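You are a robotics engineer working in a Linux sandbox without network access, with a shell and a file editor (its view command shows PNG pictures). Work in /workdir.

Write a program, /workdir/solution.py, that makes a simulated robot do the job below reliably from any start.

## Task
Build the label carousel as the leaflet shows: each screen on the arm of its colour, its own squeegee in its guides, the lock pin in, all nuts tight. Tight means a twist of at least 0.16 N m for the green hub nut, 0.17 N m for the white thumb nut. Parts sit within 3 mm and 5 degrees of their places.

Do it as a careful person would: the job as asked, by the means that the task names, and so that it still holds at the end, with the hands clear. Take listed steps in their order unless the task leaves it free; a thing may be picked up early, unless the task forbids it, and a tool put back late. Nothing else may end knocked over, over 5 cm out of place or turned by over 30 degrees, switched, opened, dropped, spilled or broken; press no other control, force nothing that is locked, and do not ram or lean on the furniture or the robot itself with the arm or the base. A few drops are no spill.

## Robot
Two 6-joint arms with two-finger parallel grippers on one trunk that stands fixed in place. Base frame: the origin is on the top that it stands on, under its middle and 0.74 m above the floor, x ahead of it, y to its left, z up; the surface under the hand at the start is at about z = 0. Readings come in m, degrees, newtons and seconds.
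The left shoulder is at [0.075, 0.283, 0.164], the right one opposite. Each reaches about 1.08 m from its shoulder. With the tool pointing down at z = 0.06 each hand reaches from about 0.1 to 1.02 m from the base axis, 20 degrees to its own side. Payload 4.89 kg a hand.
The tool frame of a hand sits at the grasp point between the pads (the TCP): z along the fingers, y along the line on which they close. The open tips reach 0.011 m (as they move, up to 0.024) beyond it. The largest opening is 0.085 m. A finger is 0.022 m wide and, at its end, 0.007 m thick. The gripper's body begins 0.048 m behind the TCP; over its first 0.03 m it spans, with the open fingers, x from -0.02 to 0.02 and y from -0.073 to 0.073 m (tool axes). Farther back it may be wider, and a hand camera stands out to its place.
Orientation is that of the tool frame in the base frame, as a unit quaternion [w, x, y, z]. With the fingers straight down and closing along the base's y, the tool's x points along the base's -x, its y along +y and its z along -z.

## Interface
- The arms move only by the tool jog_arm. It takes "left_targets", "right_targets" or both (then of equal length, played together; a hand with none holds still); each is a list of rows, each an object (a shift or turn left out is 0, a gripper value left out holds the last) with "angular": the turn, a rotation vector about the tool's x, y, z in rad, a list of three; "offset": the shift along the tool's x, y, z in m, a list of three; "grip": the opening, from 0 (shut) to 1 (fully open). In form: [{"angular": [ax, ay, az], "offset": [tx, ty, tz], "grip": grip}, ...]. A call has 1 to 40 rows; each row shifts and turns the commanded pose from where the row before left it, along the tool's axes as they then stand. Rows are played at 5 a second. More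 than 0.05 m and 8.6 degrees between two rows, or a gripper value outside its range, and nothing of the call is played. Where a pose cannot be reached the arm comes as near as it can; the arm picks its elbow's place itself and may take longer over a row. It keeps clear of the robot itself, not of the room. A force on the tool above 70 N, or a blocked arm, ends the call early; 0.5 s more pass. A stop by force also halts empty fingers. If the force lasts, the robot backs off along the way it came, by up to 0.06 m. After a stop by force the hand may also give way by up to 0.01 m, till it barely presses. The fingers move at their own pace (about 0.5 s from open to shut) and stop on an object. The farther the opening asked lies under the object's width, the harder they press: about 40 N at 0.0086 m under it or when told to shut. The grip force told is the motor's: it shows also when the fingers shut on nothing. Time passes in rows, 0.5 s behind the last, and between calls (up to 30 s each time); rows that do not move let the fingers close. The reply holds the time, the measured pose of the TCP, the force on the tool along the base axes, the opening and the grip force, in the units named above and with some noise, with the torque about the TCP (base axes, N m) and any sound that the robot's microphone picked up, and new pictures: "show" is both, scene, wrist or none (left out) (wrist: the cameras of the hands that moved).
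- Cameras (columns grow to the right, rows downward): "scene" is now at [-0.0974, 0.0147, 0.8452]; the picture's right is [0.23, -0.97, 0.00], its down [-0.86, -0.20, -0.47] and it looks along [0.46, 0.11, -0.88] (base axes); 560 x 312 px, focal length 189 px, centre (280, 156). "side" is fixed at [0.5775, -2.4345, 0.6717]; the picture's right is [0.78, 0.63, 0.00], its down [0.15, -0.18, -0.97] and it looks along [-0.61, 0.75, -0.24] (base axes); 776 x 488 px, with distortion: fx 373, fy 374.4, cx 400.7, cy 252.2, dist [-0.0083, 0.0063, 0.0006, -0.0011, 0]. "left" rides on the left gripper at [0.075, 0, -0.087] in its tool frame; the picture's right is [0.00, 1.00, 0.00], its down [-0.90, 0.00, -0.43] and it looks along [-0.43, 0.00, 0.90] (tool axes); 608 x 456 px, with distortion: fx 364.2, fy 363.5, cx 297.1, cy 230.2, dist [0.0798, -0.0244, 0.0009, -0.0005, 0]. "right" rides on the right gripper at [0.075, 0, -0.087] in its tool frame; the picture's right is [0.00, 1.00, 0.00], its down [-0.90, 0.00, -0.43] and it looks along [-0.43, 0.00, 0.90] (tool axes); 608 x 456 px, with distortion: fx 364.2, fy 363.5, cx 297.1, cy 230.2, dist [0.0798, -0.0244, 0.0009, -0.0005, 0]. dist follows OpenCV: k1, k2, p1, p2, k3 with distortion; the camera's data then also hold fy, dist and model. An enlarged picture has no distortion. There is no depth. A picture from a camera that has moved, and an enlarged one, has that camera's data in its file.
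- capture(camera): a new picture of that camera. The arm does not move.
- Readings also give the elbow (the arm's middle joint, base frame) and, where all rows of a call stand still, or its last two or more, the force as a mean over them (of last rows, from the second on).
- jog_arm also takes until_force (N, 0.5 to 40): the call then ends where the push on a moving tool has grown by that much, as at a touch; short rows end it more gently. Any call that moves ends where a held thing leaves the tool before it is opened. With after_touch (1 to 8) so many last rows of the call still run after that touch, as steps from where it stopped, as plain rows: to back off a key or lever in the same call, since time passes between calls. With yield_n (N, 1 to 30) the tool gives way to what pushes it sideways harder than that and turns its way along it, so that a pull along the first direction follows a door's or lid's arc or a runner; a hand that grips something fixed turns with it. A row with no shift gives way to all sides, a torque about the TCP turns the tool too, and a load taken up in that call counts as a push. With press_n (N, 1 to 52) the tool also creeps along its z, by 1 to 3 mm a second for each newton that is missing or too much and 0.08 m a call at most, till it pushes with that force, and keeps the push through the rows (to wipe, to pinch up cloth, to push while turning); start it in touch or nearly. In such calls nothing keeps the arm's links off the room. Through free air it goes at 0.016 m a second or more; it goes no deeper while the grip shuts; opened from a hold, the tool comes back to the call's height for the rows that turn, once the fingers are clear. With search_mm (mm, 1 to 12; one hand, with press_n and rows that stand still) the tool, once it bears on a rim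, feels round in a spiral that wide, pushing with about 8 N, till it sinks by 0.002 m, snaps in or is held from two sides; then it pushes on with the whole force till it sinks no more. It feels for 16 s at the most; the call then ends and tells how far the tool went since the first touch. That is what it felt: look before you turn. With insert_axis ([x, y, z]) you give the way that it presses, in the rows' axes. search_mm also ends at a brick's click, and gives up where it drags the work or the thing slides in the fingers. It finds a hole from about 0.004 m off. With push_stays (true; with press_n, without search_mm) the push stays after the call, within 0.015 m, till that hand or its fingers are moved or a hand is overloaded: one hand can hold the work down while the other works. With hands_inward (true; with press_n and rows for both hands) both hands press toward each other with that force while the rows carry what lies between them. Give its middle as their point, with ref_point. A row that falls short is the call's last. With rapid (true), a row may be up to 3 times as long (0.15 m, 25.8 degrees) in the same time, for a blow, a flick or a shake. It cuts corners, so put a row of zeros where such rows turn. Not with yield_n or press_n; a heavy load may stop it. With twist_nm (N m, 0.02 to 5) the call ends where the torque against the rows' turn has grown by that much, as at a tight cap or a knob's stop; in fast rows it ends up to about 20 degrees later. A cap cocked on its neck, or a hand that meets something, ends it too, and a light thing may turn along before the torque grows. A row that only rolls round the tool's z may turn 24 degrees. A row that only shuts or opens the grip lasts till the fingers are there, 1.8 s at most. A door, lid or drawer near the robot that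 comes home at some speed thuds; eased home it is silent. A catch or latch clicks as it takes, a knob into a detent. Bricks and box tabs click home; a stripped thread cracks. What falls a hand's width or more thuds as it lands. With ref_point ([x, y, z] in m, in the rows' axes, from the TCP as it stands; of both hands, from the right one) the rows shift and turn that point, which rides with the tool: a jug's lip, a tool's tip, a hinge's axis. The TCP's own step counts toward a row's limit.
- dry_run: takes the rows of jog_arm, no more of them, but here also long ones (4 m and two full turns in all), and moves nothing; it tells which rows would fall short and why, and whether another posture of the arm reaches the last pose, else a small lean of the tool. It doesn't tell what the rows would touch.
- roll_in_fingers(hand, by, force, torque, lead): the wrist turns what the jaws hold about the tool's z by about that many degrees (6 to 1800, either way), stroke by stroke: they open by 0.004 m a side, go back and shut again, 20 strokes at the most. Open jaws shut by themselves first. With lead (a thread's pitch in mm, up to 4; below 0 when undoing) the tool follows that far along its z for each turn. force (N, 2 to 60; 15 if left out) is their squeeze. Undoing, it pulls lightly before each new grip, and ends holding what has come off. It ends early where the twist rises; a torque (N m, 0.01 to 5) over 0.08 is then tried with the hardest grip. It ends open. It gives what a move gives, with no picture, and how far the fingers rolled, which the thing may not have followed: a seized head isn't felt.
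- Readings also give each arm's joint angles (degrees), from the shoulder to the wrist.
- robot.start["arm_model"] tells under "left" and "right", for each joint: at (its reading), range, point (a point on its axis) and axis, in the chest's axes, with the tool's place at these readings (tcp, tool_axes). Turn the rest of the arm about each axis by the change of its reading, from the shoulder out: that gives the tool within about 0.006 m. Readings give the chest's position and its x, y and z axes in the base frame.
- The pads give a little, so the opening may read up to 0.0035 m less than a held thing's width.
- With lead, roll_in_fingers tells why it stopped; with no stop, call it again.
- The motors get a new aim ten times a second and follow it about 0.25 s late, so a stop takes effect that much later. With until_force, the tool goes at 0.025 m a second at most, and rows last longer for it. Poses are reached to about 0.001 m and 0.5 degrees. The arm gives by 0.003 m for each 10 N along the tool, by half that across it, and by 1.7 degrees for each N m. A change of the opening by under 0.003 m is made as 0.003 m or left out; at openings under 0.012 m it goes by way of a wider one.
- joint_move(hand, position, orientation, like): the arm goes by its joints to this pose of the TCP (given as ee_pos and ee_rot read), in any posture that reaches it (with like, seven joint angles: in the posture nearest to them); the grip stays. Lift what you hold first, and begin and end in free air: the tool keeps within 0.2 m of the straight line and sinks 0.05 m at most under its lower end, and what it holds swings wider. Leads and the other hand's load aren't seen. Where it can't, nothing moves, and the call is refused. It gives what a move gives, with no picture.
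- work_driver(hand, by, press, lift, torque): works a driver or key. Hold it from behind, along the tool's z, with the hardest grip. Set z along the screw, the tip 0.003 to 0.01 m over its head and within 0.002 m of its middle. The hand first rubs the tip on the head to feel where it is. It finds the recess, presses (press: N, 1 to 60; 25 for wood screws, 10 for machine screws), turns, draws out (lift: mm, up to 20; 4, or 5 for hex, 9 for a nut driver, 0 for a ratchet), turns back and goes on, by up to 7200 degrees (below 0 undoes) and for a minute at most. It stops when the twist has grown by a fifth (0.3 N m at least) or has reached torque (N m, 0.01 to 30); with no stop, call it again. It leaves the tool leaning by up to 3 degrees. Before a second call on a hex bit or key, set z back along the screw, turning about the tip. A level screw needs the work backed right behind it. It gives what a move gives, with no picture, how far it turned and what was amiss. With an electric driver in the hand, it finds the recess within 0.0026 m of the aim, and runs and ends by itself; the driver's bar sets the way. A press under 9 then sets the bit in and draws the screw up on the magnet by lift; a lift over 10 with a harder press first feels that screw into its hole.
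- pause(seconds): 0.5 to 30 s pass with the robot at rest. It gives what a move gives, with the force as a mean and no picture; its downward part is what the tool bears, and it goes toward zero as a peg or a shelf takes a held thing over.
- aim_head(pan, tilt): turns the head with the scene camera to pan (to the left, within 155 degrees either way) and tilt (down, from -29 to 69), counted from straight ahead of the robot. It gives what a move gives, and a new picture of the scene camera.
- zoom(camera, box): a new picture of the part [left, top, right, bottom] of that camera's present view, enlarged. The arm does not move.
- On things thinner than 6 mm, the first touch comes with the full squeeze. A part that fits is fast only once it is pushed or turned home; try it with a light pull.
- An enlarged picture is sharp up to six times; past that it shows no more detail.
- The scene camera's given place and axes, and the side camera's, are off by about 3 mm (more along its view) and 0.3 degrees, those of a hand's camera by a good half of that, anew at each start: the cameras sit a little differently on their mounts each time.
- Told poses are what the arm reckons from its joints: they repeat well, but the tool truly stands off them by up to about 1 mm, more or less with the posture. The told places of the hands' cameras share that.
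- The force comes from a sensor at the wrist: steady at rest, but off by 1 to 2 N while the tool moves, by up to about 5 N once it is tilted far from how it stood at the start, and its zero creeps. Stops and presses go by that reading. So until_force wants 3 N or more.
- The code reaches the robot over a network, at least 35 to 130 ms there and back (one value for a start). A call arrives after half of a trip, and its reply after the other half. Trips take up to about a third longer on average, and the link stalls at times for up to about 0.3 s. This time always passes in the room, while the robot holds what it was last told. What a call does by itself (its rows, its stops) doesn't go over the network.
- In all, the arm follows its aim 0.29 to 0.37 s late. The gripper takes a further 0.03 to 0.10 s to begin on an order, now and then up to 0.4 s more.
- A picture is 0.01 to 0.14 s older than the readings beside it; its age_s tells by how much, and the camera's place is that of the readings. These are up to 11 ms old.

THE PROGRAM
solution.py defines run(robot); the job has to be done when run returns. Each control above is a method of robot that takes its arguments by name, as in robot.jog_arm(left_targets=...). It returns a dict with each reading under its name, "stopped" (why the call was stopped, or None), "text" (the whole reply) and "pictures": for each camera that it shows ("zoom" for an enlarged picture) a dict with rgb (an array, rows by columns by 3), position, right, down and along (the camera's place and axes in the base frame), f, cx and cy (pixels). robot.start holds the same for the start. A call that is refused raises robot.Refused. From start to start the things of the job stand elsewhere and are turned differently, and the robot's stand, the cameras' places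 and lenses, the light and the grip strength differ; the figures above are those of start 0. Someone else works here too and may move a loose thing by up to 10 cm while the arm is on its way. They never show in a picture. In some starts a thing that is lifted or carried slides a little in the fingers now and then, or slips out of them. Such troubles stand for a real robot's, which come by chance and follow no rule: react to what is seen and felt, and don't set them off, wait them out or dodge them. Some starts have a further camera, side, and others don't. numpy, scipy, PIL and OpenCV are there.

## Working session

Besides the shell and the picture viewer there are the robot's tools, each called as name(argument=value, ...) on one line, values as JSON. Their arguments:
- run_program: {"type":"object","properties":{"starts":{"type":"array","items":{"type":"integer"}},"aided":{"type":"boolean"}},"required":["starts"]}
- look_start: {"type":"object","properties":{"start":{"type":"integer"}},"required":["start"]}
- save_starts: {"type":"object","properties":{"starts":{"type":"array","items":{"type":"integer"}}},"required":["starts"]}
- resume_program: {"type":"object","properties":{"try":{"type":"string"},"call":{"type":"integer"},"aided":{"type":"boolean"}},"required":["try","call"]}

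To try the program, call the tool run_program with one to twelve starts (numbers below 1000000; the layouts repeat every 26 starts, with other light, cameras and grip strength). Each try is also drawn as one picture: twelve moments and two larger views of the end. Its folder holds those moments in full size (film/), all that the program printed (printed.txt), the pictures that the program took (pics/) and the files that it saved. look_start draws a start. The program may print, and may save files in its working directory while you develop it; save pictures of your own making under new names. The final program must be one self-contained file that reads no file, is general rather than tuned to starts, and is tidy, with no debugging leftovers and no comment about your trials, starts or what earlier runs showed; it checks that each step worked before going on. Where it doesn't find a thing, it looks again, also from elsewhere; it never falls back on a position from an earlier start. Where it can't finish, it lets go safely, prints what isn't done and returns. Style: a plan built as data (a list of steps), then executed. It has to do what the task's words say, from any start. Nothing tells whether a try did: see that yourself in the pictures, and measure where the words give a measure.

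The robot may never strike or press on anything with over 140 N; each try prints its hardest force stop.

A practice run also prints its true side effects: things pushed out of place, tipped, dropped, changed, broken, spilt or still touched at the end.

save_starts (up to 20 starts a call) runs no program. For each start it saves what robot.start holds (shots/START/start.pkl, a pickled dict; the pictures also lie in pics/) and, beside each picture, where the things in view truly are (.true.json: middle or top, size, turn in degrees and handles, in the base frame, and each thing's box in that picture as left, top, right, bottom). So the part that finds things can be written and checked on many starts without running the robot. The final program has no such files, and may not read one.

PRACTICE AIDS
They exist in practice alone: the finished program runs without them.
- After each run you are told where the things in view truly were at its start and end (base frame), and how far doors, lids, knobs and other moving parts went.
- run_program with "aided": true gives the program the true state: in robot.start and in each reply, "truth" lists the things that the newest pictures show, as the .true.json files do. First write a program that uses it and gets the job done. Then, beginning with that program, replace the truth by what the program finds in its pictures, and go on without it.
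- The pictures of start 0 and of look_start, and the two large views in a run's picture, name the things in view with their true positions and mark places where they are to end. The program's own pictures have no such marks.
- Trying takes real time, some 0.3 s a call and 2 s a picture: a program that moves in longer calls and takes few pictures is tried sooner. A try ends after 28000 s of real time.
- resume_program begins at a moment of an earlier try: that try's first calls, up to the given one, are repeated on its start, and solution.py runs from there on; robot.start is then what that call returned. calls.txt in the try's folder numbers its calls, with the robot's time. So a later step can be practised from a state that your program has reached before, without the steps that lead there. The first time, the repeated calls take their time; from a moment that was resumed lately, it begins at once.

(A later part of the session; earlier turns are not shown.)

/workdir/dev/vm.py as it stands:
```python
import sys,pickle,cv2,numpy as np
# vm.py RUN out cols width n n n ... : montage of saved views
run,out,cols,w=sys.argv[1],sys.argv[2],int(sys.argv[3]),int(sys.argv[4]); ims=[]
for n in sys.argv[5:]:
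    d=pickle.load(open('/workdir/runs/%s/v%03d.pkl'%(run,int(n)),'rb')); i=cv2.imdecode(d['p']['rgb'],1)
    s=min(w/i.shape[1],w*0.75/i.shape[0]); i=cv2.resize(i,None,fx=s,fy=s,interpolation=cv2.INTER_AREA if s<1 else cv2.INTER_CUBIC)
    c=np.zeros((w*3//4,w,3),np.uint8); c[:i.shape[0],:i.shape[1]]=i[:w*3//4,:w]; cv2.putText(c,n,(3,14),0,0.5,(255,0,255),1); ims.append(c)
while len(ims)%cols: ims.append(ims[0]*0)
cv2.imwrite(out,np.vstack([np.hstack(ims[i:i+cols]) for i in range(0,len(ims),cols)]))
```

View /tmp/m.png

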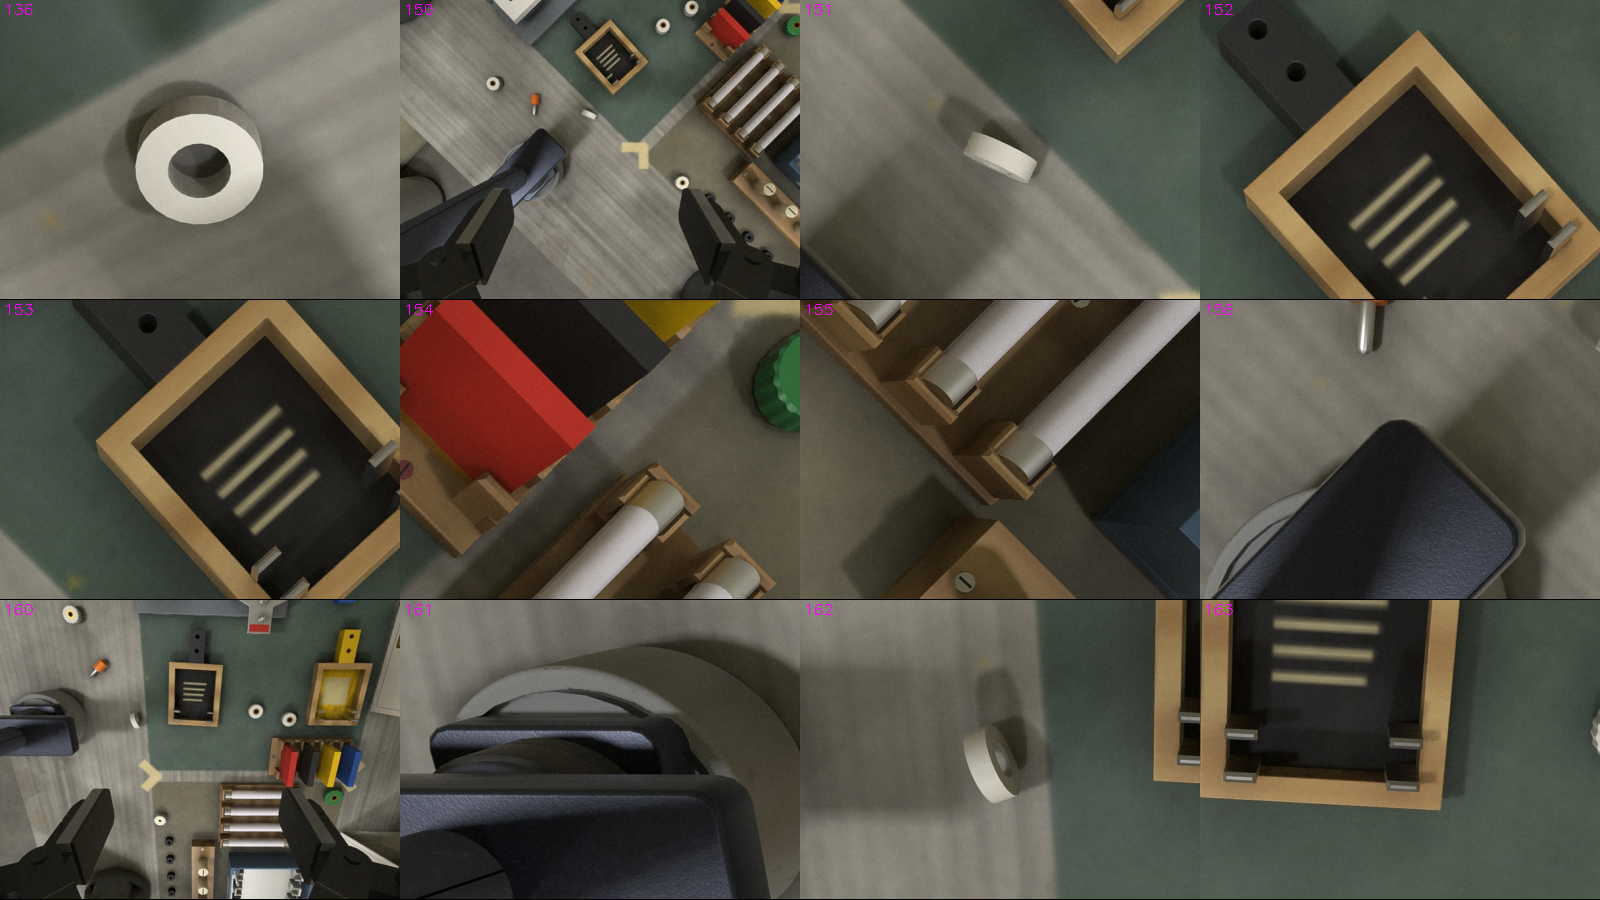

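```bash
cd /workdir && cat src/15_kit.py; grep "^\[15[01] \|^\[162 " runs/053_start209/log.txt | cut -c1-200; grep "check collar (1[2-5][0-9]\.[0-9] -\?[0-9]\{1,2\}\." runs/053_start209/log.txt | cut -c1-140 | head -40
```

```text
# ---------------------------------------------------------------- the kit

# A place for the pads: its point on the resting part, the lowest the tips may go and the width (in mm),
# the hand's heading and its leans from the vertical (in degrees), and how much it is disliked.
Grip = namedtuple("Grip", "x y floor width heading leans cost", defaults=(0, (0, 12, 24, 36), 0.0))
SPARE = 1.0  # a grip that is disliked this much serves only to get a part out of an awkward place
# A way to lie on the bench: the part's pose over a level frame, the height at which it is searched for,
# how many turns look the same (0: all), where it can be gripped and, if the part cannot be mounted from
# there, the rest into which it is turned next.
Rest = namedtuple("Rest", "pose level symmetry grips then", defaults=(None,))
Kind = namedtuple("Kind", "shape symmetry rests")  # a part is laid out in its first rest; it may fall into the others


def spare(x, y, floor, width, heading=0):
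    return Grip(x, y, floor, width, heading, (0, 15, 30, 43, 55), SPARE)


def upright(solids, level, symmetry, grips, spacing=1.5, profile=None):
    return Kind(Shape(solids, spacing * MM, profile), symmetry, [Rest(np.eye(4), level * MM, symmetry, grips)])


def tipped(angle, height):
    """The pose of a part that is turned about its y axis (degrees), with its origin at a height (mm)."""
    return shift(z=height * MM) @ turn("y", angle * DEG)


def toppling(kind, pose, level, symmetry, grips):
    """The kind with a further rest, from which it is turned into its last one."""
    return kind._replace(rests=[*kind.rests, Rest(pose, level * MM, symmetry, grips, kind.rests[-1])])


def on_ledge(rest, height):
    return rest._replace(pose=raised(rest.pose, height), level=rest.level + height)


def washer(radius, colour):
    solids = [disc(0, 0, radius, 0, 8, colour), disc(0, 0, 6.4, 8, 8)]
    grips = [Grip(0, 0, 1.5, 2 * radius, 0, (0, 12, 24)), spare(0, 0, 1.5, 2 * radius)]
    return upright(solids, 8, 0, grips, spacing=1)


def knurled_nut(radius, neck, insert, bore, colour):
    solids = [disc(0, 0, neck, 0, 5, colour, 0.3), disc(0, 0, radius - 0.3, 5, 14.1, colour, 0.3),
              disc(0, 0, insert, 15, 15, "brass", 2), disc(0, 0, bore, 15, 15, "dark", 2),
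              disc(0, 0, neck, 0, 0, trust=2), disc(0, 0, bore, 0, 0, trust=2)]
    profile = Shape([disc(0, 0, neck, 0, 5), disc(0, 0, neck, 0, 0, trust=0.7),
                     disc(0, 0, radius - 0.3, 5, 14.5), disc(0, 0, radius - 0.3, 5, 5, trust=0.7)], MM)
    width = 2 * radius
    nut = upright(solids, 15, 0, [Grip(0, 0, 4.5, width), spare(0, 0, 2, width)], 1, profile)
    on_rim = [*(spare(x, 0, radius - 10.5, width) for x in (10, 18)),
              *(spare(7.5, y, radius - 8, 15, 90) for y in (-6, 0, 6))]
    nut = toppling(nut, tipped(90, radius), radius + 4, 1, on_rim)
    return toppling(nut, tipped(180, 15), 13, 0, [spare(x, 0, 1.5, width) for x in (0, 18 - radius)])


def screen(colour):
    """A screen, with its origin where the spindle will be."""
    solids = [box(31, 78, -12, 12, 0, 16, colour), box(78, 87, -42, 42, 0, 16, "wood"),
              box(169, 178, -42, 42, 0, 16, "wood"), box(87, 169, -42, -33, 0, 16, "wood"),
              box(87, 169, 33, 42, 0, 16, "wood"), box(86, 170, -34, 34, 0, 2, trust=0),
              disc(40, 0, 3.35, 16, 16, trust=2), disc(60, 0, 3.35, 16, 16, trust=2)]
    solids += [box(x - 1.5, x + 1.5, side * 22, side * 33, 16, 27, trust=0.3)
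               for x in (153.2, 167.8) for side in (-1, 1)]
    grips = [Grip(x, 0, 3, 24, 0, cost=cost) for x, cost in ((63, 0), (55, 0.2), (46, 0.5))]
    grips += [spare(x, 0, 3, 24) for x in (42, 62)] + [spare(116, y, 5, 9) for y in (-37.5, 37.5)]
    grips += [spare(x, y, 5, 9, 90) for x, y in ((82.5, -28), (82.5, 28), (173.5, 0))]
    on_end = toppling(upright(solids, 16, 1, grips, spacing=2), tipped(90, 178), 100, 1, [spare(19, 0, 112, 24)])
    return toppling(on_end, tipped(185.5, 13), 27, 1, [spare(-x, 0, 4, 24) for x in (45, 63)])


def squeegee(colour):
    """A squeegee stands in its rack; one that has fallen lies on its face, or leans on its head or its end."""
    shape = Shape([box(-2, 2, -25, 25, 30, 44, colour, 0), box(-5, 5, -31.5, 31.5, 8, 54),
                   box(-2, 2, -31.5, 31.5, 0, 8, trust=0)])
    lying = Rest(shift(z=5 * MM) @ turn("y", np.pi / 2), 10 * MM, 1,
                 [Grip(40, 0, 1.5, 63, 0, (45, 54)), *(spare(x, 0, 1.5, 63) for x in (14, 30, 46)),
                  *(spare(27, y, 1.5, 54, 90) for y in (-22, 0, 22))])
    standing = Rest(np.eye(4), 54 * MM, 2, [Grip(0, 0, 33, 63), Grip(0, 0, 38, 10, 90, cost=0.9),
                                            *(spare(0, y, 36, 10, 90) for y in (-28, -16, 16, 28))])
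    others = [Rest(pose, level * MM, symmetry, [Grip(-11.5, y, level - 26, width, 0, (55,), SPARE)], lying)
              for pose, level, symmetry, y, width in ((shift(z=54 * MM) @ turn("x", np.pi), 48, 2, 0, 63),
                                                      (shift(z=31.5 * MM) @ turn("x", np.pi / 2), 63, 1, -27, 54))]
    return Kind(shape, 2, [standing, lying, *others])


COLOURS = ("yellow", "red", "blue", "black")  # the rotor's arms, a quarter turn apart
LOCK = 25.5  # x and y of the lock pin's hole, in the rotor and in the base

BASE = upright(
    [box(-50, 172, -50, 50, 0, 9, "slate", 0.4), box(98, 158, -13, 13, 9, 45.5, "slate", 0.4),
     disc(0, 0, 15, 9, 46, "slate"), disc(0, 0, 6, 46, 79.5), disc(0, 0, 4, 79.5, 93, trust=0.5),
     disc(0, 0, 3, 94.5, 94.5), disc(LOCK, LOCK, 7, 9, 53, "slate"), disc(LOCK, LOCK, 3.4, 53, 53, trust=2),
     disc(108, 0, 3, 45.5, 53), disc(148, 0, 3, 45.5, 53)],
    9, 1, [Grip(110, 0, 20, 26, 0)], spacing=2)
ROTOR = upright(
    [disc(0, 0, 48, 0, 8, "metal", 0.4), disc(0, 0, 12, 8, 20, "metal"), disc(0, 0, 6.25, 20, 20, trust=2),
     disc(LOCK, LOCK, 3.45, 8, 8, "dark", 2)]
    + [quarter_turned(solid, k) for k, colour in enumerate(COLOURS) for solid in (
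        box(30, 77, -15, 15, 0, 8, "metal"), box(15, 30, -9, 9, 8, 8, colour), box(66, 75, -13, 13, 8, 8, colour),
        disc(40, 0, 3, 8, 24, trust=0.4), disc(60, 0, 3, 8, 33, trust=0.4))],
    8, 1, [Grip(0, 0, 9.5, 23, 22.5 + 45 * k, (0, 12, 24)) for k in range(4)], spacing=2)
PLATEN = upright([box(-40, 40, -28, 28, 0, 12, "white"), disc(-20, 0, 3.5, 12, 12, trust=2),
                  disc(20, 0, 3.5, 12, 12, trust=2)],
                 12, 2, [Grip(0, 0, 2, 56), spare(0, 0, 2, 80, 90), *(spare(x, 0, 2, 56) for x in (-26, 0, 26))])
PIN = Kind(
    Shape([disc(0, 0, 5, 4, 9, "orange", 0), disc(0, 0, 7, 0, 16, trust=0.5), disc(0, 0, 7, 0, 0, trust=1.5),
           disc(0, 0, 6, 16, 17, trust=0.5), disc(0, 0, 3, -17, 0, trust=0.6), disc(0, 0, 1.9, -19, -17, trust=0),
           disc(0, 0, 1.9, -19, -19)], MM),
    0, [Rest(shift(z=7 * MM) @ turn("y", -np.pi / 2), 7 * MM, 1,
             [Grip(-12, 0, 1.5, 14, 0, (0, 24, 45, 54)), *(spare(x, 0, 1.5, 14) for x in (-19, -9, 1)),
              *(spare(1, y, 1.5, 36, 90) for y in (-6, 0, 6))])])
PIN = toppling(PIN, tipped(-180, 17), 17, 0, [spare(x, 0, 1.5, 14) for x in (0, -10.5)])
KINDS = {"base": BASE, "rotor": ROTOR, "platen": PLATEN, "lock pin": PIN,
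         "bearing ring": washer(16, "brass"), "collar": washer(13, "white"),
         "hub nut": knurled_nut(17, 8, 6.4, 4.25, "green"), "thumb nut": knurled_nut(12, 7, 5.4, 3.25, "white"),
         **{f"{colour} screen": screen(colour) for colour in COLOURS},
         **{f"{colour} squeegee": squeegee(colour) for colour in COLOURS}}

SCREENS = [KINDS[f"{colour} screen"].shape for colour in COLOURS]
TONGUE = Shape([SCREENS[0].solids[k] for k in (0, 6, 7)], 2 * MM)  # it alone tells one end of a screen from the other
RIM = Shape([disc(0, 0, 11.7, 5, 14.1)], MM)  # what shows of a thumb nut from afar
SQUEEGEES = {f"{colour} squeegee" for colour in COLOURS}
BLADE = np.array(list(itertools.product((-2, 2), range(-28, 29, 4), [3]))) * MM  # on a squeegee's blade
STENCIL = np.array(list(itertools.product(range(100, 149, 3), range(-24, 25, 4), [1]))) * MM  # on a screen's mesh

# The work place, in the frame of the squeegee rack, which is screwed to the bench.
SLOTS = (-51, -17, 17, 51)
RACK = upright([box(x - 5, x + 5, -31.5, 31.5, 28, 60, colour)
                for x, colour in zip(SLOTS, ("red", "black", "yellow", "blue"))], 60, 1, [])
BENCH = (-557 * MM, 290 * MM), (-200 * MM, 600 * MM)  # x and y range in which parts can lie
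MAT = (-430 * MM, 90 * MM), (-60 * MM, 540 * MM)  # and in which they may be laid down
TABLE = Shape([box(-1500, 1500, -1500, 1500, -100, 0)])
CLUTTER = Shape([box(-1500, 1500, -1500, 1500, -100, 40)])  # loose parts anywhere stay below this
WALLS = Shape([box(-1500, 500, 617, 900, -100, 1500), box(303, 600, -1500, 900, -100, 1500),
               box(-305, -205, 596, 620, 400, 505)])  # left wall, front wall, light switch
FIXTURES = [Shape([solid]) for solid in (
    box(-72, 72, -36, 36, 0, 28),  # the rack
    box(-126, -74, 374, 398, 0, 18),  # the pin's stand
    box(-161, -7, -198, -55, 0, 30),  # the neighbouring kit: tubes, starters, feet, box
    box(-220, -166, -600, -192, 0, 60), box(-274, -250, -600, -178, 0, 28), box(-145, 45, -750, -218, 0, 60))]
LEAFLET = Shape([box(0.574 * low, 192, -210, 210, 0, high)  # it slopes back
                 for low, high in itertools.pairwise([*range(0, 106, 13), *range(130, 266, 27)])])
LEAFLET_STAND, OTHER_LEAFLET = flat(94 * MM, 279 * MM), flat(94 * MM, -376 * MM)  # this kit's one stands loose
PAGE, PAGE_SLOPE = Shape([box(0, 300, -210, 210, -1, 0)], 4 * MM), turn("y", -60 * DEG)
[151 t228 c27]   check collar (140.8 -2.5 -0.0 yaw 0.1 lean 0.0) score 0.33 n 44 col 0.05 no
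[162 t247 c35]   check collar (144.5 1.7 -0.0 yaw 0.1 lean 0.0) score 0.40 n 58 col 0.37 no
[47 t78 c10]   check collar (134.4 -4.2 -0.0 yaw 0.0 lean 0.0) score 0.98 n 143 col 0.22 OK
[136 t208 c24]   check collar (133.7 -4.8 -0.0 yaw 150.0 lean 0.0) score 0.98 n 143 col 0.18 OK
[151 t228 c27]   check collar (140.8 -2.5 -0.0 yaw 0.1 lean 0.0) score 0.33 n 44 col 0.05 no
[162 t247 c35]   check collar (144.5 1.7 -0.0 yaw 0.1 lean 0.0) score 0.40 n 58 col 0.37 no
[203 t306 c71]   check collar (145.9 7.4 -0.0 yaw -0.1 lean 0.0) score 0.38 n 41 col 0.14 no
[267 t416 c123]   check collar (139.4 -0.4 0.0 yaw -0.0 lean 0.0) score 0.36 n 49 col 0.06 no
[280 t439 c135]   check collar (148.7 -0.5 -0.0 yaw 0.2 lean 0.0) score 0.38 n 55 col 0.18 no
[338 t541 c176]   check collar (148.3 -0.7 -0.0 yaw 0.2 lean 0.0) score 0.36 n 52 col 0.22 no
[404 t658 c234]   check collar (140.8 11.9 0.0 yaw 0.2 lean 0.0) score 0.35 n 50 col 0.20 no
[414 t676 c245]   check collar (142.2 0.6 0.0 yaw -0.0 lean 0.0) score 0.35 n 51 col 0.33 no
[420 t687 c248]   check collar (141.3 1.6 0.6 yaw 28.3 lean 4.3) score 0.35 n 51 col 0.02 no
[544 t886 c361]   check collar (144.1 -0.1 0.0 yaw -0.0 lean 0.0) score 0.37 n 53 col 0.24 no
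[558 t904 c373]   check collar (148.1 2.4 -0.0 yaw 0.0 lean 0.0) score 0.47 n 68 col 0.22 no
[558 t904 c374]   check collar (148.0 2.4 -0.0 yaw 0.9 lean 0.0) score 0.47 n 69 col 0.32 no
[593 t954 c398]   check collar (145.4 6.5 0.5 yaw -2.2 lean 3.8) score 0.45 n 41 col 0.08 no
[651 t1038 c448]   check collar (141.9 1.2 0.0 yaw 0.0 lean 0.0) score 0.40 n 58 col 0.14 no
[658 t1051 c456]   check collar (143.8 0.2 -0.0 yaw 0.0 lean 0.0) score 0.37 n 49 col 0.24 no
[664 t1062 c460]   check collar (139.8 -0.3 0.0 yaw -0.0 lean 0.0) score 0.35 n 51 col 0.23 no
[706 t1131 c484]   check collar (136.0 -0.8 0.0 yaw -0.0 lean 0.0) score 0.60 n 32 col 0.66 no
[745 t1192 c512]   check collar (137.6 3.0 0.0 yaw 0.0 lean 0.0) score 0.33 n 48 col 0.06 no
[782 t1245 c536]   check collar (143.0 1.2 0.0 yaw 0.0 lean 0.0) score 0.38 n 50 col 0.13 no
[791 t1255 c541]   check collar (145.5 1.8 0.0 yaw 0.3 lean 0.0) score 0.37 n 54 col 0.25 no
[824 t1309 c570]   check collar (140.6 -1.3 0.0 yaw -0.3 lean 0.0) score 0.36 n 52 col 0.08 no
[860 t1365 c604]   check collar (140.4 0.2 0.0 yaw -0.0 lean 0.0) score 0.31 n 41 col 0.12 no
[876 t1387 c618]   check collar (142.8 -5.0 0.0 yaw 0.0 lean 0.0) score 0.35 n 50 col 0.05 no
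[876 t1387 c618]   check collar (144.8 5.6 -0.0 yaw 0.0 lean 0.0) score 0.34 n 50 col 0.15 no
[914 t1431 c647]   check collar (146.3 3.8 -0.0 yaw 0.2 lean 0.0) score 0.36 n 53 col 0.03 no
[958 t1489 c675]   check collar (139.9 -1.5 0.0 yaw -21.3 lean 0.0) score 0.32 n 42 col 0.08 no
[966 t1501 c680]   check collar (140.8 0.1 0.4 yaw -9.0 lean 4.8) score 0.35 n 52 col 0.08 no
[1020 t1580 c728]   check collar (141.6 0.9 0.0 yaw -0.0 lean 0.0) score 0.41 n 59 col 0.17 no
[1037 t1608 c742]   check collar (144.4 1.7 0.0 yaw 0.2 lean 0.0) score 0.36 n 52 col 0.28 no
[1041 t1614 c743]   check collar (145.9 1.1 0.0 yaw 0.0 lean 0.0) score 0.35 n 42 col 0.15 no
[1050 t1628 c752]   check collar (143.6 4.7 0.0 yaw -0.0 lean 0.0) score 0.48 n 42 col 0.03 no
[1050 t1628 c753]   check collar (143.5 4.6 -0.0 yaw -0.6 lean 0.0) score 0.49 n 42 col 0.09 no
[1208 t1916 c875]   check collar (142.6 -5.6 -0.0 yaw -0.0 lean 0.0) score 0.32 n 46 col 0.05 no
[1208 t1916 c876]   check collar (142.6 11.7 -0.0 yaw 0.1 lean 0.0) score 0.37 n 53 col 0.08 no
[1315 t2074 c977]   check collar (142.8 1.1 0.0 yaw -0.0 lean 0.0) score 0.40 n 53 col 0.14 no
[1328 t2088 c986]   check collar (145.2 1.9 0.0 yaw 0.2 lean 0.0) score 0.49 n 71 col 0.22 no
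[1342 t2105 c993]   check collar (144.7 5.1 -0.0 yaw -0.0 lean 0.0) score 0.34 n 50 col 0.12 no
[1385 t2174 c1040]   check collar (143.8 2.5 -0.0 yaw -0.0 lean 0.0) score 0.37 n 54 col 0.04 no
```

```bash
cd /workdir && cat src/10_shapes.py; cat src/30_vision.py
```

```text
# ---------------------------------------------------------------- shapes

Solid = namedtuple("Solid", "round centre half colour trust")


def box(x0, x1, y0, y1, z0, z1, colour=None, trust=1.0):
    """A box, in mm.  One without height is a mark on a face; trust weighs its edges."""
    low, high = np.array([x0, y0, z0]) * MM, np.array([x1, y1, z1]) * MM
    return Solid(False, (low + high) / 2, np.abs(high - low) / 2, colour, trust)


def disc(x, y, radius, z0, z1, colour=None, trust=1.0):
    """An upright cylinder, in mm.  One without height is a mark or the mouth of a hole."""
    centre = np.array([x, y, (z0 + z1) / 2]) * MM
    return Solid(True, centre, np.array([radius, radius, (z1 - z0) / 2]) * MM, colour, trust)


def quarter_turned(solid, quarters):
    """The solid after so many quarter turns about the z axis."""
    rotation = turn("z", quarters * np.pi / 2)[:3, :3].round()
    return solid._replace(centre=rotation @ solid.centre, half=np.abs(rotation @ solid.half))


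def rim(solid, height, spacing):
    """Points, tangents and outward normals round a solid at one height."""
    if solid.round:
        count = max(20, int(2 * np.pi * solid.half[0] / spacing))
        angle = (np.arange(count) + 0.5) * 2 * np.pi / count
        out = np.c_[np.cos(angle), np.sin(angle), np.zeros(count)]
        points = out * solid.half[0]
    else:
        points, out = [], []
        for i, sign in itertools.product((0, 1), (-1, 1)):
            count = max(2, int(2 * solid.half[1 - i] / spacing))
            side = np.zeros((count, 3))
            side[:, 1 - i] = ((np.arange(count) + 0.5) / count * 2 - 1) * solid.half[1 - i]
            side[:, i] = sign * solid.half[i]
            points.append(side)
            out.append(np.tile(np.eye(3)[i] * sign, (count, 1)))
        points, out = np.vstack(points), np.vstack(out)
    return points + [*solid.centre[:2], height], np.cross(UP, out), out


class Shape:
    """A rigid thing made of solids, in its own frame.  Its profile, if it has one, is how it looks from the side."""

    def __init__(self, solids, spacing=1.5 * MM, profile=None):
        self.solids, self.spacing, self.profile = solids, spacing, profile
        self.bodies = [s for s in solids if s.half[2] > 0]
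        self.centres = np.array([s.centre for s in self.bodies])
        self.halves = np.array([s.half for s in self.bodies])
        self.rounds = np.array([s.round for s in self.bodies])
        self.low = (self.centres - self.halves).min(0)
        self.high = (self.centres + self.halves).max(0)
        self.middle = (self.low + self.high) / 2
        self.radius = float(norm(self.high - self.middle))
        self.corners = np.array(list(itertools.product(*zip(self.low, self.high))))
        self.surround = self.corners + 8 * MM * np.sign(self.corners - self.middle)  # with some room to spare
        self.paint = {}  # for each colour, points that show it
        for number, solid in enumerate(solids):
            if solid.colour:
                earlier = self.paint.get(solid.colour, np.zeros((0, 3)))
                self.paint[solid.colour] = np.vstack([earlier, self._open_face(solid, solids[number + 1:])])

    @staticmethod
    def _open_face(solid, others):
        """Points just under a solid's top, where none of the others stands on it."""
        grid = np.array(list(itertools.product(np.linspace(-0.9, 0.9, 11), np.linspace(-0.9, 0.9, 11), [1])))
        points = solid.centre + solid.half * (grid[norm(grid[:, :2]) < 0.92] if solid.round else grid)
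        for other in others:
            if abs(other.centre[2] - other.half[2] - solid.centre[2] - solid.half[2]) < MM:
                gap = np.abs(points - other.centre)[:, :2] / (other.half[:2] + 0.4 * MM)
                points = points[(norm(gap) if other.round else gap.max(1)) > 1]
        return points - min(solid.half[2], 3 * MM) * UP

    @cache
    def skin(self, spacing):
        """Points along the bodies' rims that lie about so far apart, with the outer corners among them."""
        corners = [s.centre + s.half * list(itertools.product((-1, 1), repeat=3)) for s in self.bodies if not s.round]
        rims = [rim(s, s.centre[2] + sign * s.half[2], spacing / 3)[0] for s in self.bodies for sign in (-1, 1)]
        points, kept = np.vstack(corners + rims), []
        points = points[np.argsort(-norm(points - self.middle))]
        while len(points):
            kept.append(points[0])
            points = points[norm(points - points[0]) > 0.7 * spacing]
        return np.array(kept)

    def distances(self, points):
        """Signed distance of each body (first axis) from each point."""
        column = (-1,) + (1,) * (np.ndim(points) - 1)
        x, y, z = (np.abs(points[..., i] - self.centres[:, i].reshape(column)) for i in range(3))
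        x[self.rounds] = np.sqrt(x[self.rounds] ** 2 + y[self.rounds] ** 2)
        y[self.rounds] = -1.0
        x, y, z = (offset - half.reshape(column) for offset, half in zip((x, y, z), self.halves.T))
        outside = np.sqrt(np.maximum(x, 0) ** 2 + np.maximum(y, 0) ** 2 + np.maximum(z, 0) ** 2)
        return outside + np.minimum(np.maximum(np.maximum(x, y), z), 0)

    def distance(self, points):
        return self.distances(points).min(0)

    def hides(self, eye, points, slack=0.3 * MM):
        """Which points lie behind or inside a body, seen from the eye."""
        start = eye - self.centres
        way = (points - eye)[:, None, :] + 1e-12
        half = self.halves - slack
        a, b = (-half - start) / way, (half - start) / way
        near, far = np.minimum(a, b), np.maximum(a, b)
        speed = (way[..., :2] ** 2).sum(-1)
        closest = -(way[..., :2] * start[:, :2]).sum(-1) / speed
        inside = closest ** 2 - ((start[:, :2] ** 2).sum(-1) - half[:, 0] ** 2) / speed
        chord = np.where(inside > 0, np.sqrt(np.abs(inside)), -1.0)
        enter = np.where(self.rounds, closest - chord, near[..., :2].max(-1))
        leave = np.where(self.rounds, closest + chord, far[..., :2].min(-1))
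        enter, leave = np.maximum(enter, near[..., 2]), np.minimum(leave, far[..., 2])
        return ((enter < leave) & (enter < 1) & (leave > 0)).any(-1)

    def in_profile(self, eye):
        return self.profile is not None and abs(unit(eye - self.middle)[2]) < 0.5

    def edges(self, eye):
        """Rows of point, tangent and trust for the edges seen from the eye."""
        if self.in_profile(eye):
            return self.profile.edges(eye)
        up = 1 if unit(eye - self.middle)[2] > -0.7 else -1
        rows = [self._sharp_edges(up)]
        for s in self.bodies:
            toward = complex(*(eye - s.centre)[:2])
            if s.round and s.trust and abs(toward) > 1.5 * s.half[0]:  # the outline of a cylinder's wall
                bearings = np.angle(toward) + np.arccos(s.half[0] / abs(toward)) * np.array([-1, 1])
                rows += [self._upright(s, up, np.cos(bearing), np.sin(bearing)) for bearing in bearings]
        rows = np.vstack(rows)
        return rows[~self.hides(eye, rows[:, :3])]

    @cache
    def _sharp_edges(self, up):
        rows = []
        for s in (s for s in self.solids if s.trust):
            rows.append(self._edge(s, up, 1.0, *rim(s, s.centre[2] + up * s.half[2], self.spacing)))
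            if s.half[2]:
                rows.append(self._edge(s, up, 0.3, *rim(s, s.centre[2] - up * s.half[2], self.spacing)))
                rows += [self._upright(s, up, x, y) for x in (-1, 1) for y in (-1, 1) if not s.round]
        return np.vstack(rows)

    def _upright(self, solid, up, x, y):
        count, out = max(2, int(2 * solid.half[2] / self.spacing)), np.array([x, y, 0])
        heights = (np.arange(count) + 0.5) / count * 2 - 1
        points = solid.centre + solid.half * (out + heights[:, None] * UP)
        return self._edge(solid, up, 0.7, points, np.tile(UP, (count, 1)), out)

    def _edge(self, solid, up, weight, points, tangents, out):
        rows = np.c_[points, tangents, np.full(len(points), weight * solid.trust)]
        return rows[~self._buried(solid, points + 0.3 * MM * (out - up * UP))]

    def _buried(self, solid, points):
        """Which points lie in another body of the solid's colour, so that no edge shows."""
        alike = np.array([b is not solid and b.colour == solid.colour for b in self.bodies])
        if solid.half[2] == 0 or not alike.any():
            return np.zeros(len(points), bool)
        return self.distances(points)[alike].min(0) < 0


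# ---------------------------------------------------------------- measuring by edges

class View:
    """A picture without distortion and the pose of the camera that took it."""

    def __init__(self, picture, mount=np.eye(4)):
        self.rgb, self.f = picture["rgb"], picture["f"]
        self.centre = np.array([picture["cx"], picture["cy"]], float)
        self.size = np.array(self.rgb.shape[1::-1])
        self.told = shift(*picture["position"])
        axes = np.c_[picture["right"], picture["down"], picture["along"]]
        self.told[:3, :3] = Rotation.from_matrix(axes).as_matrix()
        self.pose = self.told @ mount
        self.tone = cv2.GaussianBlur(np.sqrt(self.rgb.astype(np.float32) / 255 + 0.02), (0, 0), 0.8)
        self.blockers = []

    @property
    def eye(self):
        return self.pose[:3, 3]

    def project(self, points):
        """Pixels and depths of points."""
        local = apply(inverse(self.pose), points)
        depth = np.maximum(local[..., 2], 1e-3)
        return local[..., :2] / depth[..., None] * self.f + self.centre, depth

    def sample(self, image, pixels):
        pixels = pixels.astype(np.float32)
        return cv2.remap(image, pixels[..., 0], pixels[..., 1], cv2.INTER_LINEAR,
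                         borderMode=cv2.BORDER_REPLICATE)

    def sees(self, points, others=(), border=4):
        """Which points are in the picture and hidden by none of the (shape, pose) others."""
        pixels, _ = self.project(points)
        seen = ((pixels > border) & (pixels < self.size - 1 - border)).all(-1)
        sights = unit(points - self.eye)
        for shape, pose in (*self.blockers, *others):
            way = apply(pose, shape.middle) - self.eye
            near = seen & (way @ way - (sights @ way) ** 2 < shape.radius ** 2)
            if near.any():
                back = inverse(pose)
                seen[near] = ~shape.hides(apply(back, self.eye), apply(back, points[near]))
        return seen


Matches = namedtuple("Matches", "points normals gaps weights trust whole pixel")


def match_edges(view, shape, pose, reach, others=()):
    """Look across each visible edge of the shape, up to reach, for the edge in the picture.

    Each match says how far (gaps) a model point is from the found edge, along a normal.
    """
    rows = shape.edges(apply(inverse(pose), view.eye))
    points, tangents = apply(pose, rows[:, :3]), rows[:, 3:6] @ pose[:3, :3].T
    rays = unit(points - view.eye)
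    normals = np.cross(rays, tangents)
    keep = (norm(normals) > 0.25) & view.sees(points, others)
    if keep.sum() < 8:
        return None
    points, normals, rays = points[keep], unit(normals[keep]), rays[keep]
    pixel = float(np.median(view.project(points)[1])) / view.f
    step = max(0.5 * pixel, reach / 25)
    count = int(np.ceil(max(reach, 2 * pixel) / step))
    across = np.arange(-count - 2, count + 3) * step
    along = np.cross(normals, rays) * max(pixel, 0.25 * MM)
    profile = sum(view.sample(view.tone, view.project(
        (points + k * along)[:, None] + across[:, None] * normals[:, None])[0]) for k in (-1, 0, 1)) / 3
    slope = norm(profile[:, 2:] - profile[:, :-2]) * pixel / (2 * step)
    left, middle, right = slope[:, :-2], slope[:, 1:-1], slope[:, 2:]
    places = across[2:-2]
    merit = np.where((middle >= left) & (middle > right), np.sqrt(middle), 0)
    best = (merit * np.exp(-(places / (count * step)) ** 2)).argmax(1)
    left, middle, right, merit = (a[np.arange(len(best)), best] for a in (left, middle, right, merit))
    bend = np.minimum(left - 2 * middle + right, -1e-9)
    gaps = places[best] + step * np.clip(0.5 * (left - right) / bend, -0.5, 0.5)
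    weights = np.clip((merit ** 2 - 0.004) / 0.016, 0, 1)
    return Matches(points, normals, gaps, weights, rows[keep, 6], rows[:, 6].sum(), pixel)


def inliers(matches, width):
    """Robust weights: one for a match that fits, zero beyond the width."""
    width = max(width, 1.5 * matches.pixel)
    return matches.weights * np.clip(1 - (matches.gaps / width) ** 2, 0, 1) ** 2


def leverage(matches, frame):
    """How the gaps close under a small twist of the given frame."""
    arms = np.cross(matches.points - frame[:3, 3], matches.normals)
    return np.c_[matches.normals @ frame[:3, :3], arms @ frame[:3, :3]]


# How much of a shape's edges the pictures confirm: of those in sight (score), in all (count), of its outline (share).
Fit = namedtuple("Fit", "pose score count share")
STANDING = np.array([10 * MM, 10 * MM, 0.3 * MM, 0.15 * DEG, 0.15 * DEG, 15 * DEG])  # how far a pose may be off


def narrowing(reach):
    """Search widths for the rounds of a fit."""
    return np.geomspace(reach, 0.5 * MM, 8)


def add_evidence(normal, matches, jacobian, reach):
    """Add a picture's matches to the normal equations, kept as one wide matrix."""
    weights = inliers(matches, 1.5 * reach) * matches.trust / max(0.7 * MM, 2 * matches.pixel) ** 2
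    normal += (jacobian * weights[:, None]).T @ np.c_[jacobian, matches.gaps]


def agreement(views, shape, pose, others=()):
    found = [m for m in (match_edges(view, shape, pose, MM, others) for view in views) if m]
    if not found:
        return Fit(pose, 0.0, 0.0, 0.0)
    count = sum(inliers(m, max(0.8 * MM, 2 * m.pixel)) @ m.trust for m in found)
    return Fit(pose, count / sum(m.trust.sum() for m in found), count, count / sum(m.whole for m in found))


def fit(views, shape, pose, reach=3 * MM, spread=STANDING, frame=None, others=()):
    """Move a shape until its edges meet those in the pictures; it may twist by about spread in the frame."""
    frame = shift(*apply(pose, shape.middle)) if frame is None else frame
    within, moved = inverse(frame) @ pose, np.zeros(6)
    for width in narrowing(reach):
        normal = np.c_[np.diag(spread ** -2), -moved * spread ** -2]
        for view in views:
            matches = match_edges(view, shape, frame @ twist(moved) @ within, width, others)
            if matches:
                add_evidence(normal, matches, leverage(matches, frame @ twist(moved)), width)
        moved += np.linalg.solve(normal[:, :6], normal[:, 6])
    return agreement(views, shape, frame @ twist(moved) @ within, others)


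def best_fit(views, shape, pose, spread=STANDING, frame=None, others=()):
    """Fit a shape from its supposed pose and, while the match is poor, from poses round that."""
    frame = shift(*apply(pose, shape.middle)) if frame is None else frame
    best = fit(views, shape, pose, 2.5 * MM, spread, frame, others)
    steps = np.r_[[4 * MM] * 3, [min(3.5 * MM / shape.radius, 12 * DEG)] * 3]
    for times, axis in itertools.product((1, -1, 2, -2, 3, -3), range(6)):
        if best.score > 0.8:
            break
        if abs(times) * steps[axis] < 2.5 * spread[axis]:
            start = frame @ twist(np.eye(6)[axis] * times * steps) @ inverse(frame) @ pose
            found = fit(views, shape, start, 2.5 * MM, spread, frame, others)
            if found.score > best.score + 0.02 and found.count > best.count:
                best = found
    return best


def calibrate(views, shape, pose):
    """From views of one standing thing, find how the camera truly sits on its mount."""
    alone = [best_fit([view], shape, pose, np.r_[STANDING[:2], 3 * MM, STANDING[3:]]) for view in views]
    rows = [np.c_[-view.told[:3, :3], np.eye(3, 2), (found.pose - pose)[:3, 3]] * found.score ** 4
            for view, found in zip(views, alone)]
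    rows = np.vstack([*rows, 0.05 * np.eye(5, 6)])
    guess = np.linalg.lstsq(rows[:, :5], rows[:, 5], rcond=None)[0]  # the shifts of the camera and of the thing
    pose = shift(*guess[3:]) @ pose
    spread, moved = np.r_[[2 * MM] * 3, [0.25 * DEG] * 3, STANDING], np.r_[guess[:3], np.zeros(9)]
    for width in np.repeat(narrowing(3 * MM), 2):
        normal = np.c_[np.diag(spread ** -2), -moved * spread ** -2]
        frame = pose @ twist(moved[6:])
        for view in views:
            view.pose = view.told @ twist(moved[:6])
            matches = match_edges(view, shape, frame, width)
            if matches:
                add_evidence(normal, matches, np.c_[-leverage(matches, view.pose), leverage(matches, frame)], width)
        moved += np.linalg.solve(normal[:, :12], normal[:, 12])
    return twist(moved[:6]), agreement(views, shape, pose @ twist(moved[6:]))
```

```bash
cd /workdir && grep -v "dry_run" runs/053_start225/log.txt | awk '{n=substr($1,2)+0; if(n>=80&&n<=112) print}' | cut -c1-170; python dev/vm.py 053_start225 /tmp/m.png 4 400 $(ls runs/053_start225/v*.pkl | sed 's/.*\/v//; s/.pkl//' | sort -n | awk '$1>82' | head -8)
```

```text
[87 t142 c20] INJECT bearing ring (352.3 409.0 107.7 yaw 90.0 lean 0.4)
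[88 t144 c20] PRINT slide on bearing ring (base): the right arm did not get where it was sent (injected drop)
[88 t144 c20] PRINT slide on bearing ring (base): the bearing ring is not in the fingers
[91 t149 c21]   check bearing ring (350.7 409.3 45.1 yaw 179.9 lean 0.9) score 0.34 n 40 col 1.43 no
[95 t160 c21]   check bearing ring (351.6 409.7 38.8 yaw 179.9 lean 2.4) score 0.37 n 50 col 1.44 no
[101 t172 c24]   check bearing ring (322.3 585.1 6.6 yaw 10.1 lean 24.3) score 0.59 n 98 col 0.35 no
[101 t172 c25]   check bearing ring (336.6 564.7 27.9 yaw -4.6 lean 8.2) score 0.43 n 73 col 0.48 no
[102 t172 c25]   check bearing ring (374.6 504.4 21.1 yaw -0.4 lean 4.2) score 0.36 n 60 col 0.81 no
[102 t172 c26]   check bearing ring (373.1 504.3 20.9 yaw 10.5 lean 5.3) score 0.37 n 62 col 0.85 no
[103 t172 c27]   check bearing ring (345.2 505.0 20.4 yaw -3.0 lean 3.7) score 0.31 n 52 col 0.89 no
[103 t172 c28]   check bearing ring (346.2 503.9 21.9 yaw -2.2 lean 3.3) score 0.32 n 54 col 0.88 no
[104 t172 c29]   check bearing ring (313.2 -4.0 26.1 yaw 0.8 lean 6.1) score 0.50 n 73 col 1.05 no
[104 t172 c30]   check bearing ring (312.4 9.0 29.3 yaw 1.3 lean 1.7) score 0.39 n 61 col 1.10 no
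[105 t172 c31]   check bearing ring (529.8 63.2 6.8 yaw -1.9 lean 3.7) score 0.34 n 56 col 1.37 no
[110 t192 c33]   check bearing ring (329.6 582.2 0.0 yaw -0.0 lean 0.0) score 0.22 n 32 col 0.24 no
[110 t192 c33]   check bearing ring (332.1 571.9 19.6 yaw 0.1 lean 1.9) score 0.28 n 47 col 0.68 no
[110 t192 c34]   check bearing ring (329.2 581.2 2.3 yaw 0.5 lean 13.0) score 0.26 n 35 col 0.30 no
[111 t192 c35]   check bearing ring (493.1 256.7 26.6 yaw 2.3 lean 4.3) score 0.33 n 55 col 0.31 no
[112 t192 c37]   check bearing ring (128.0 567.4 14.6 yaw 12.3 lean 2.2) score 0.28 n 47 col 0.84 no
```

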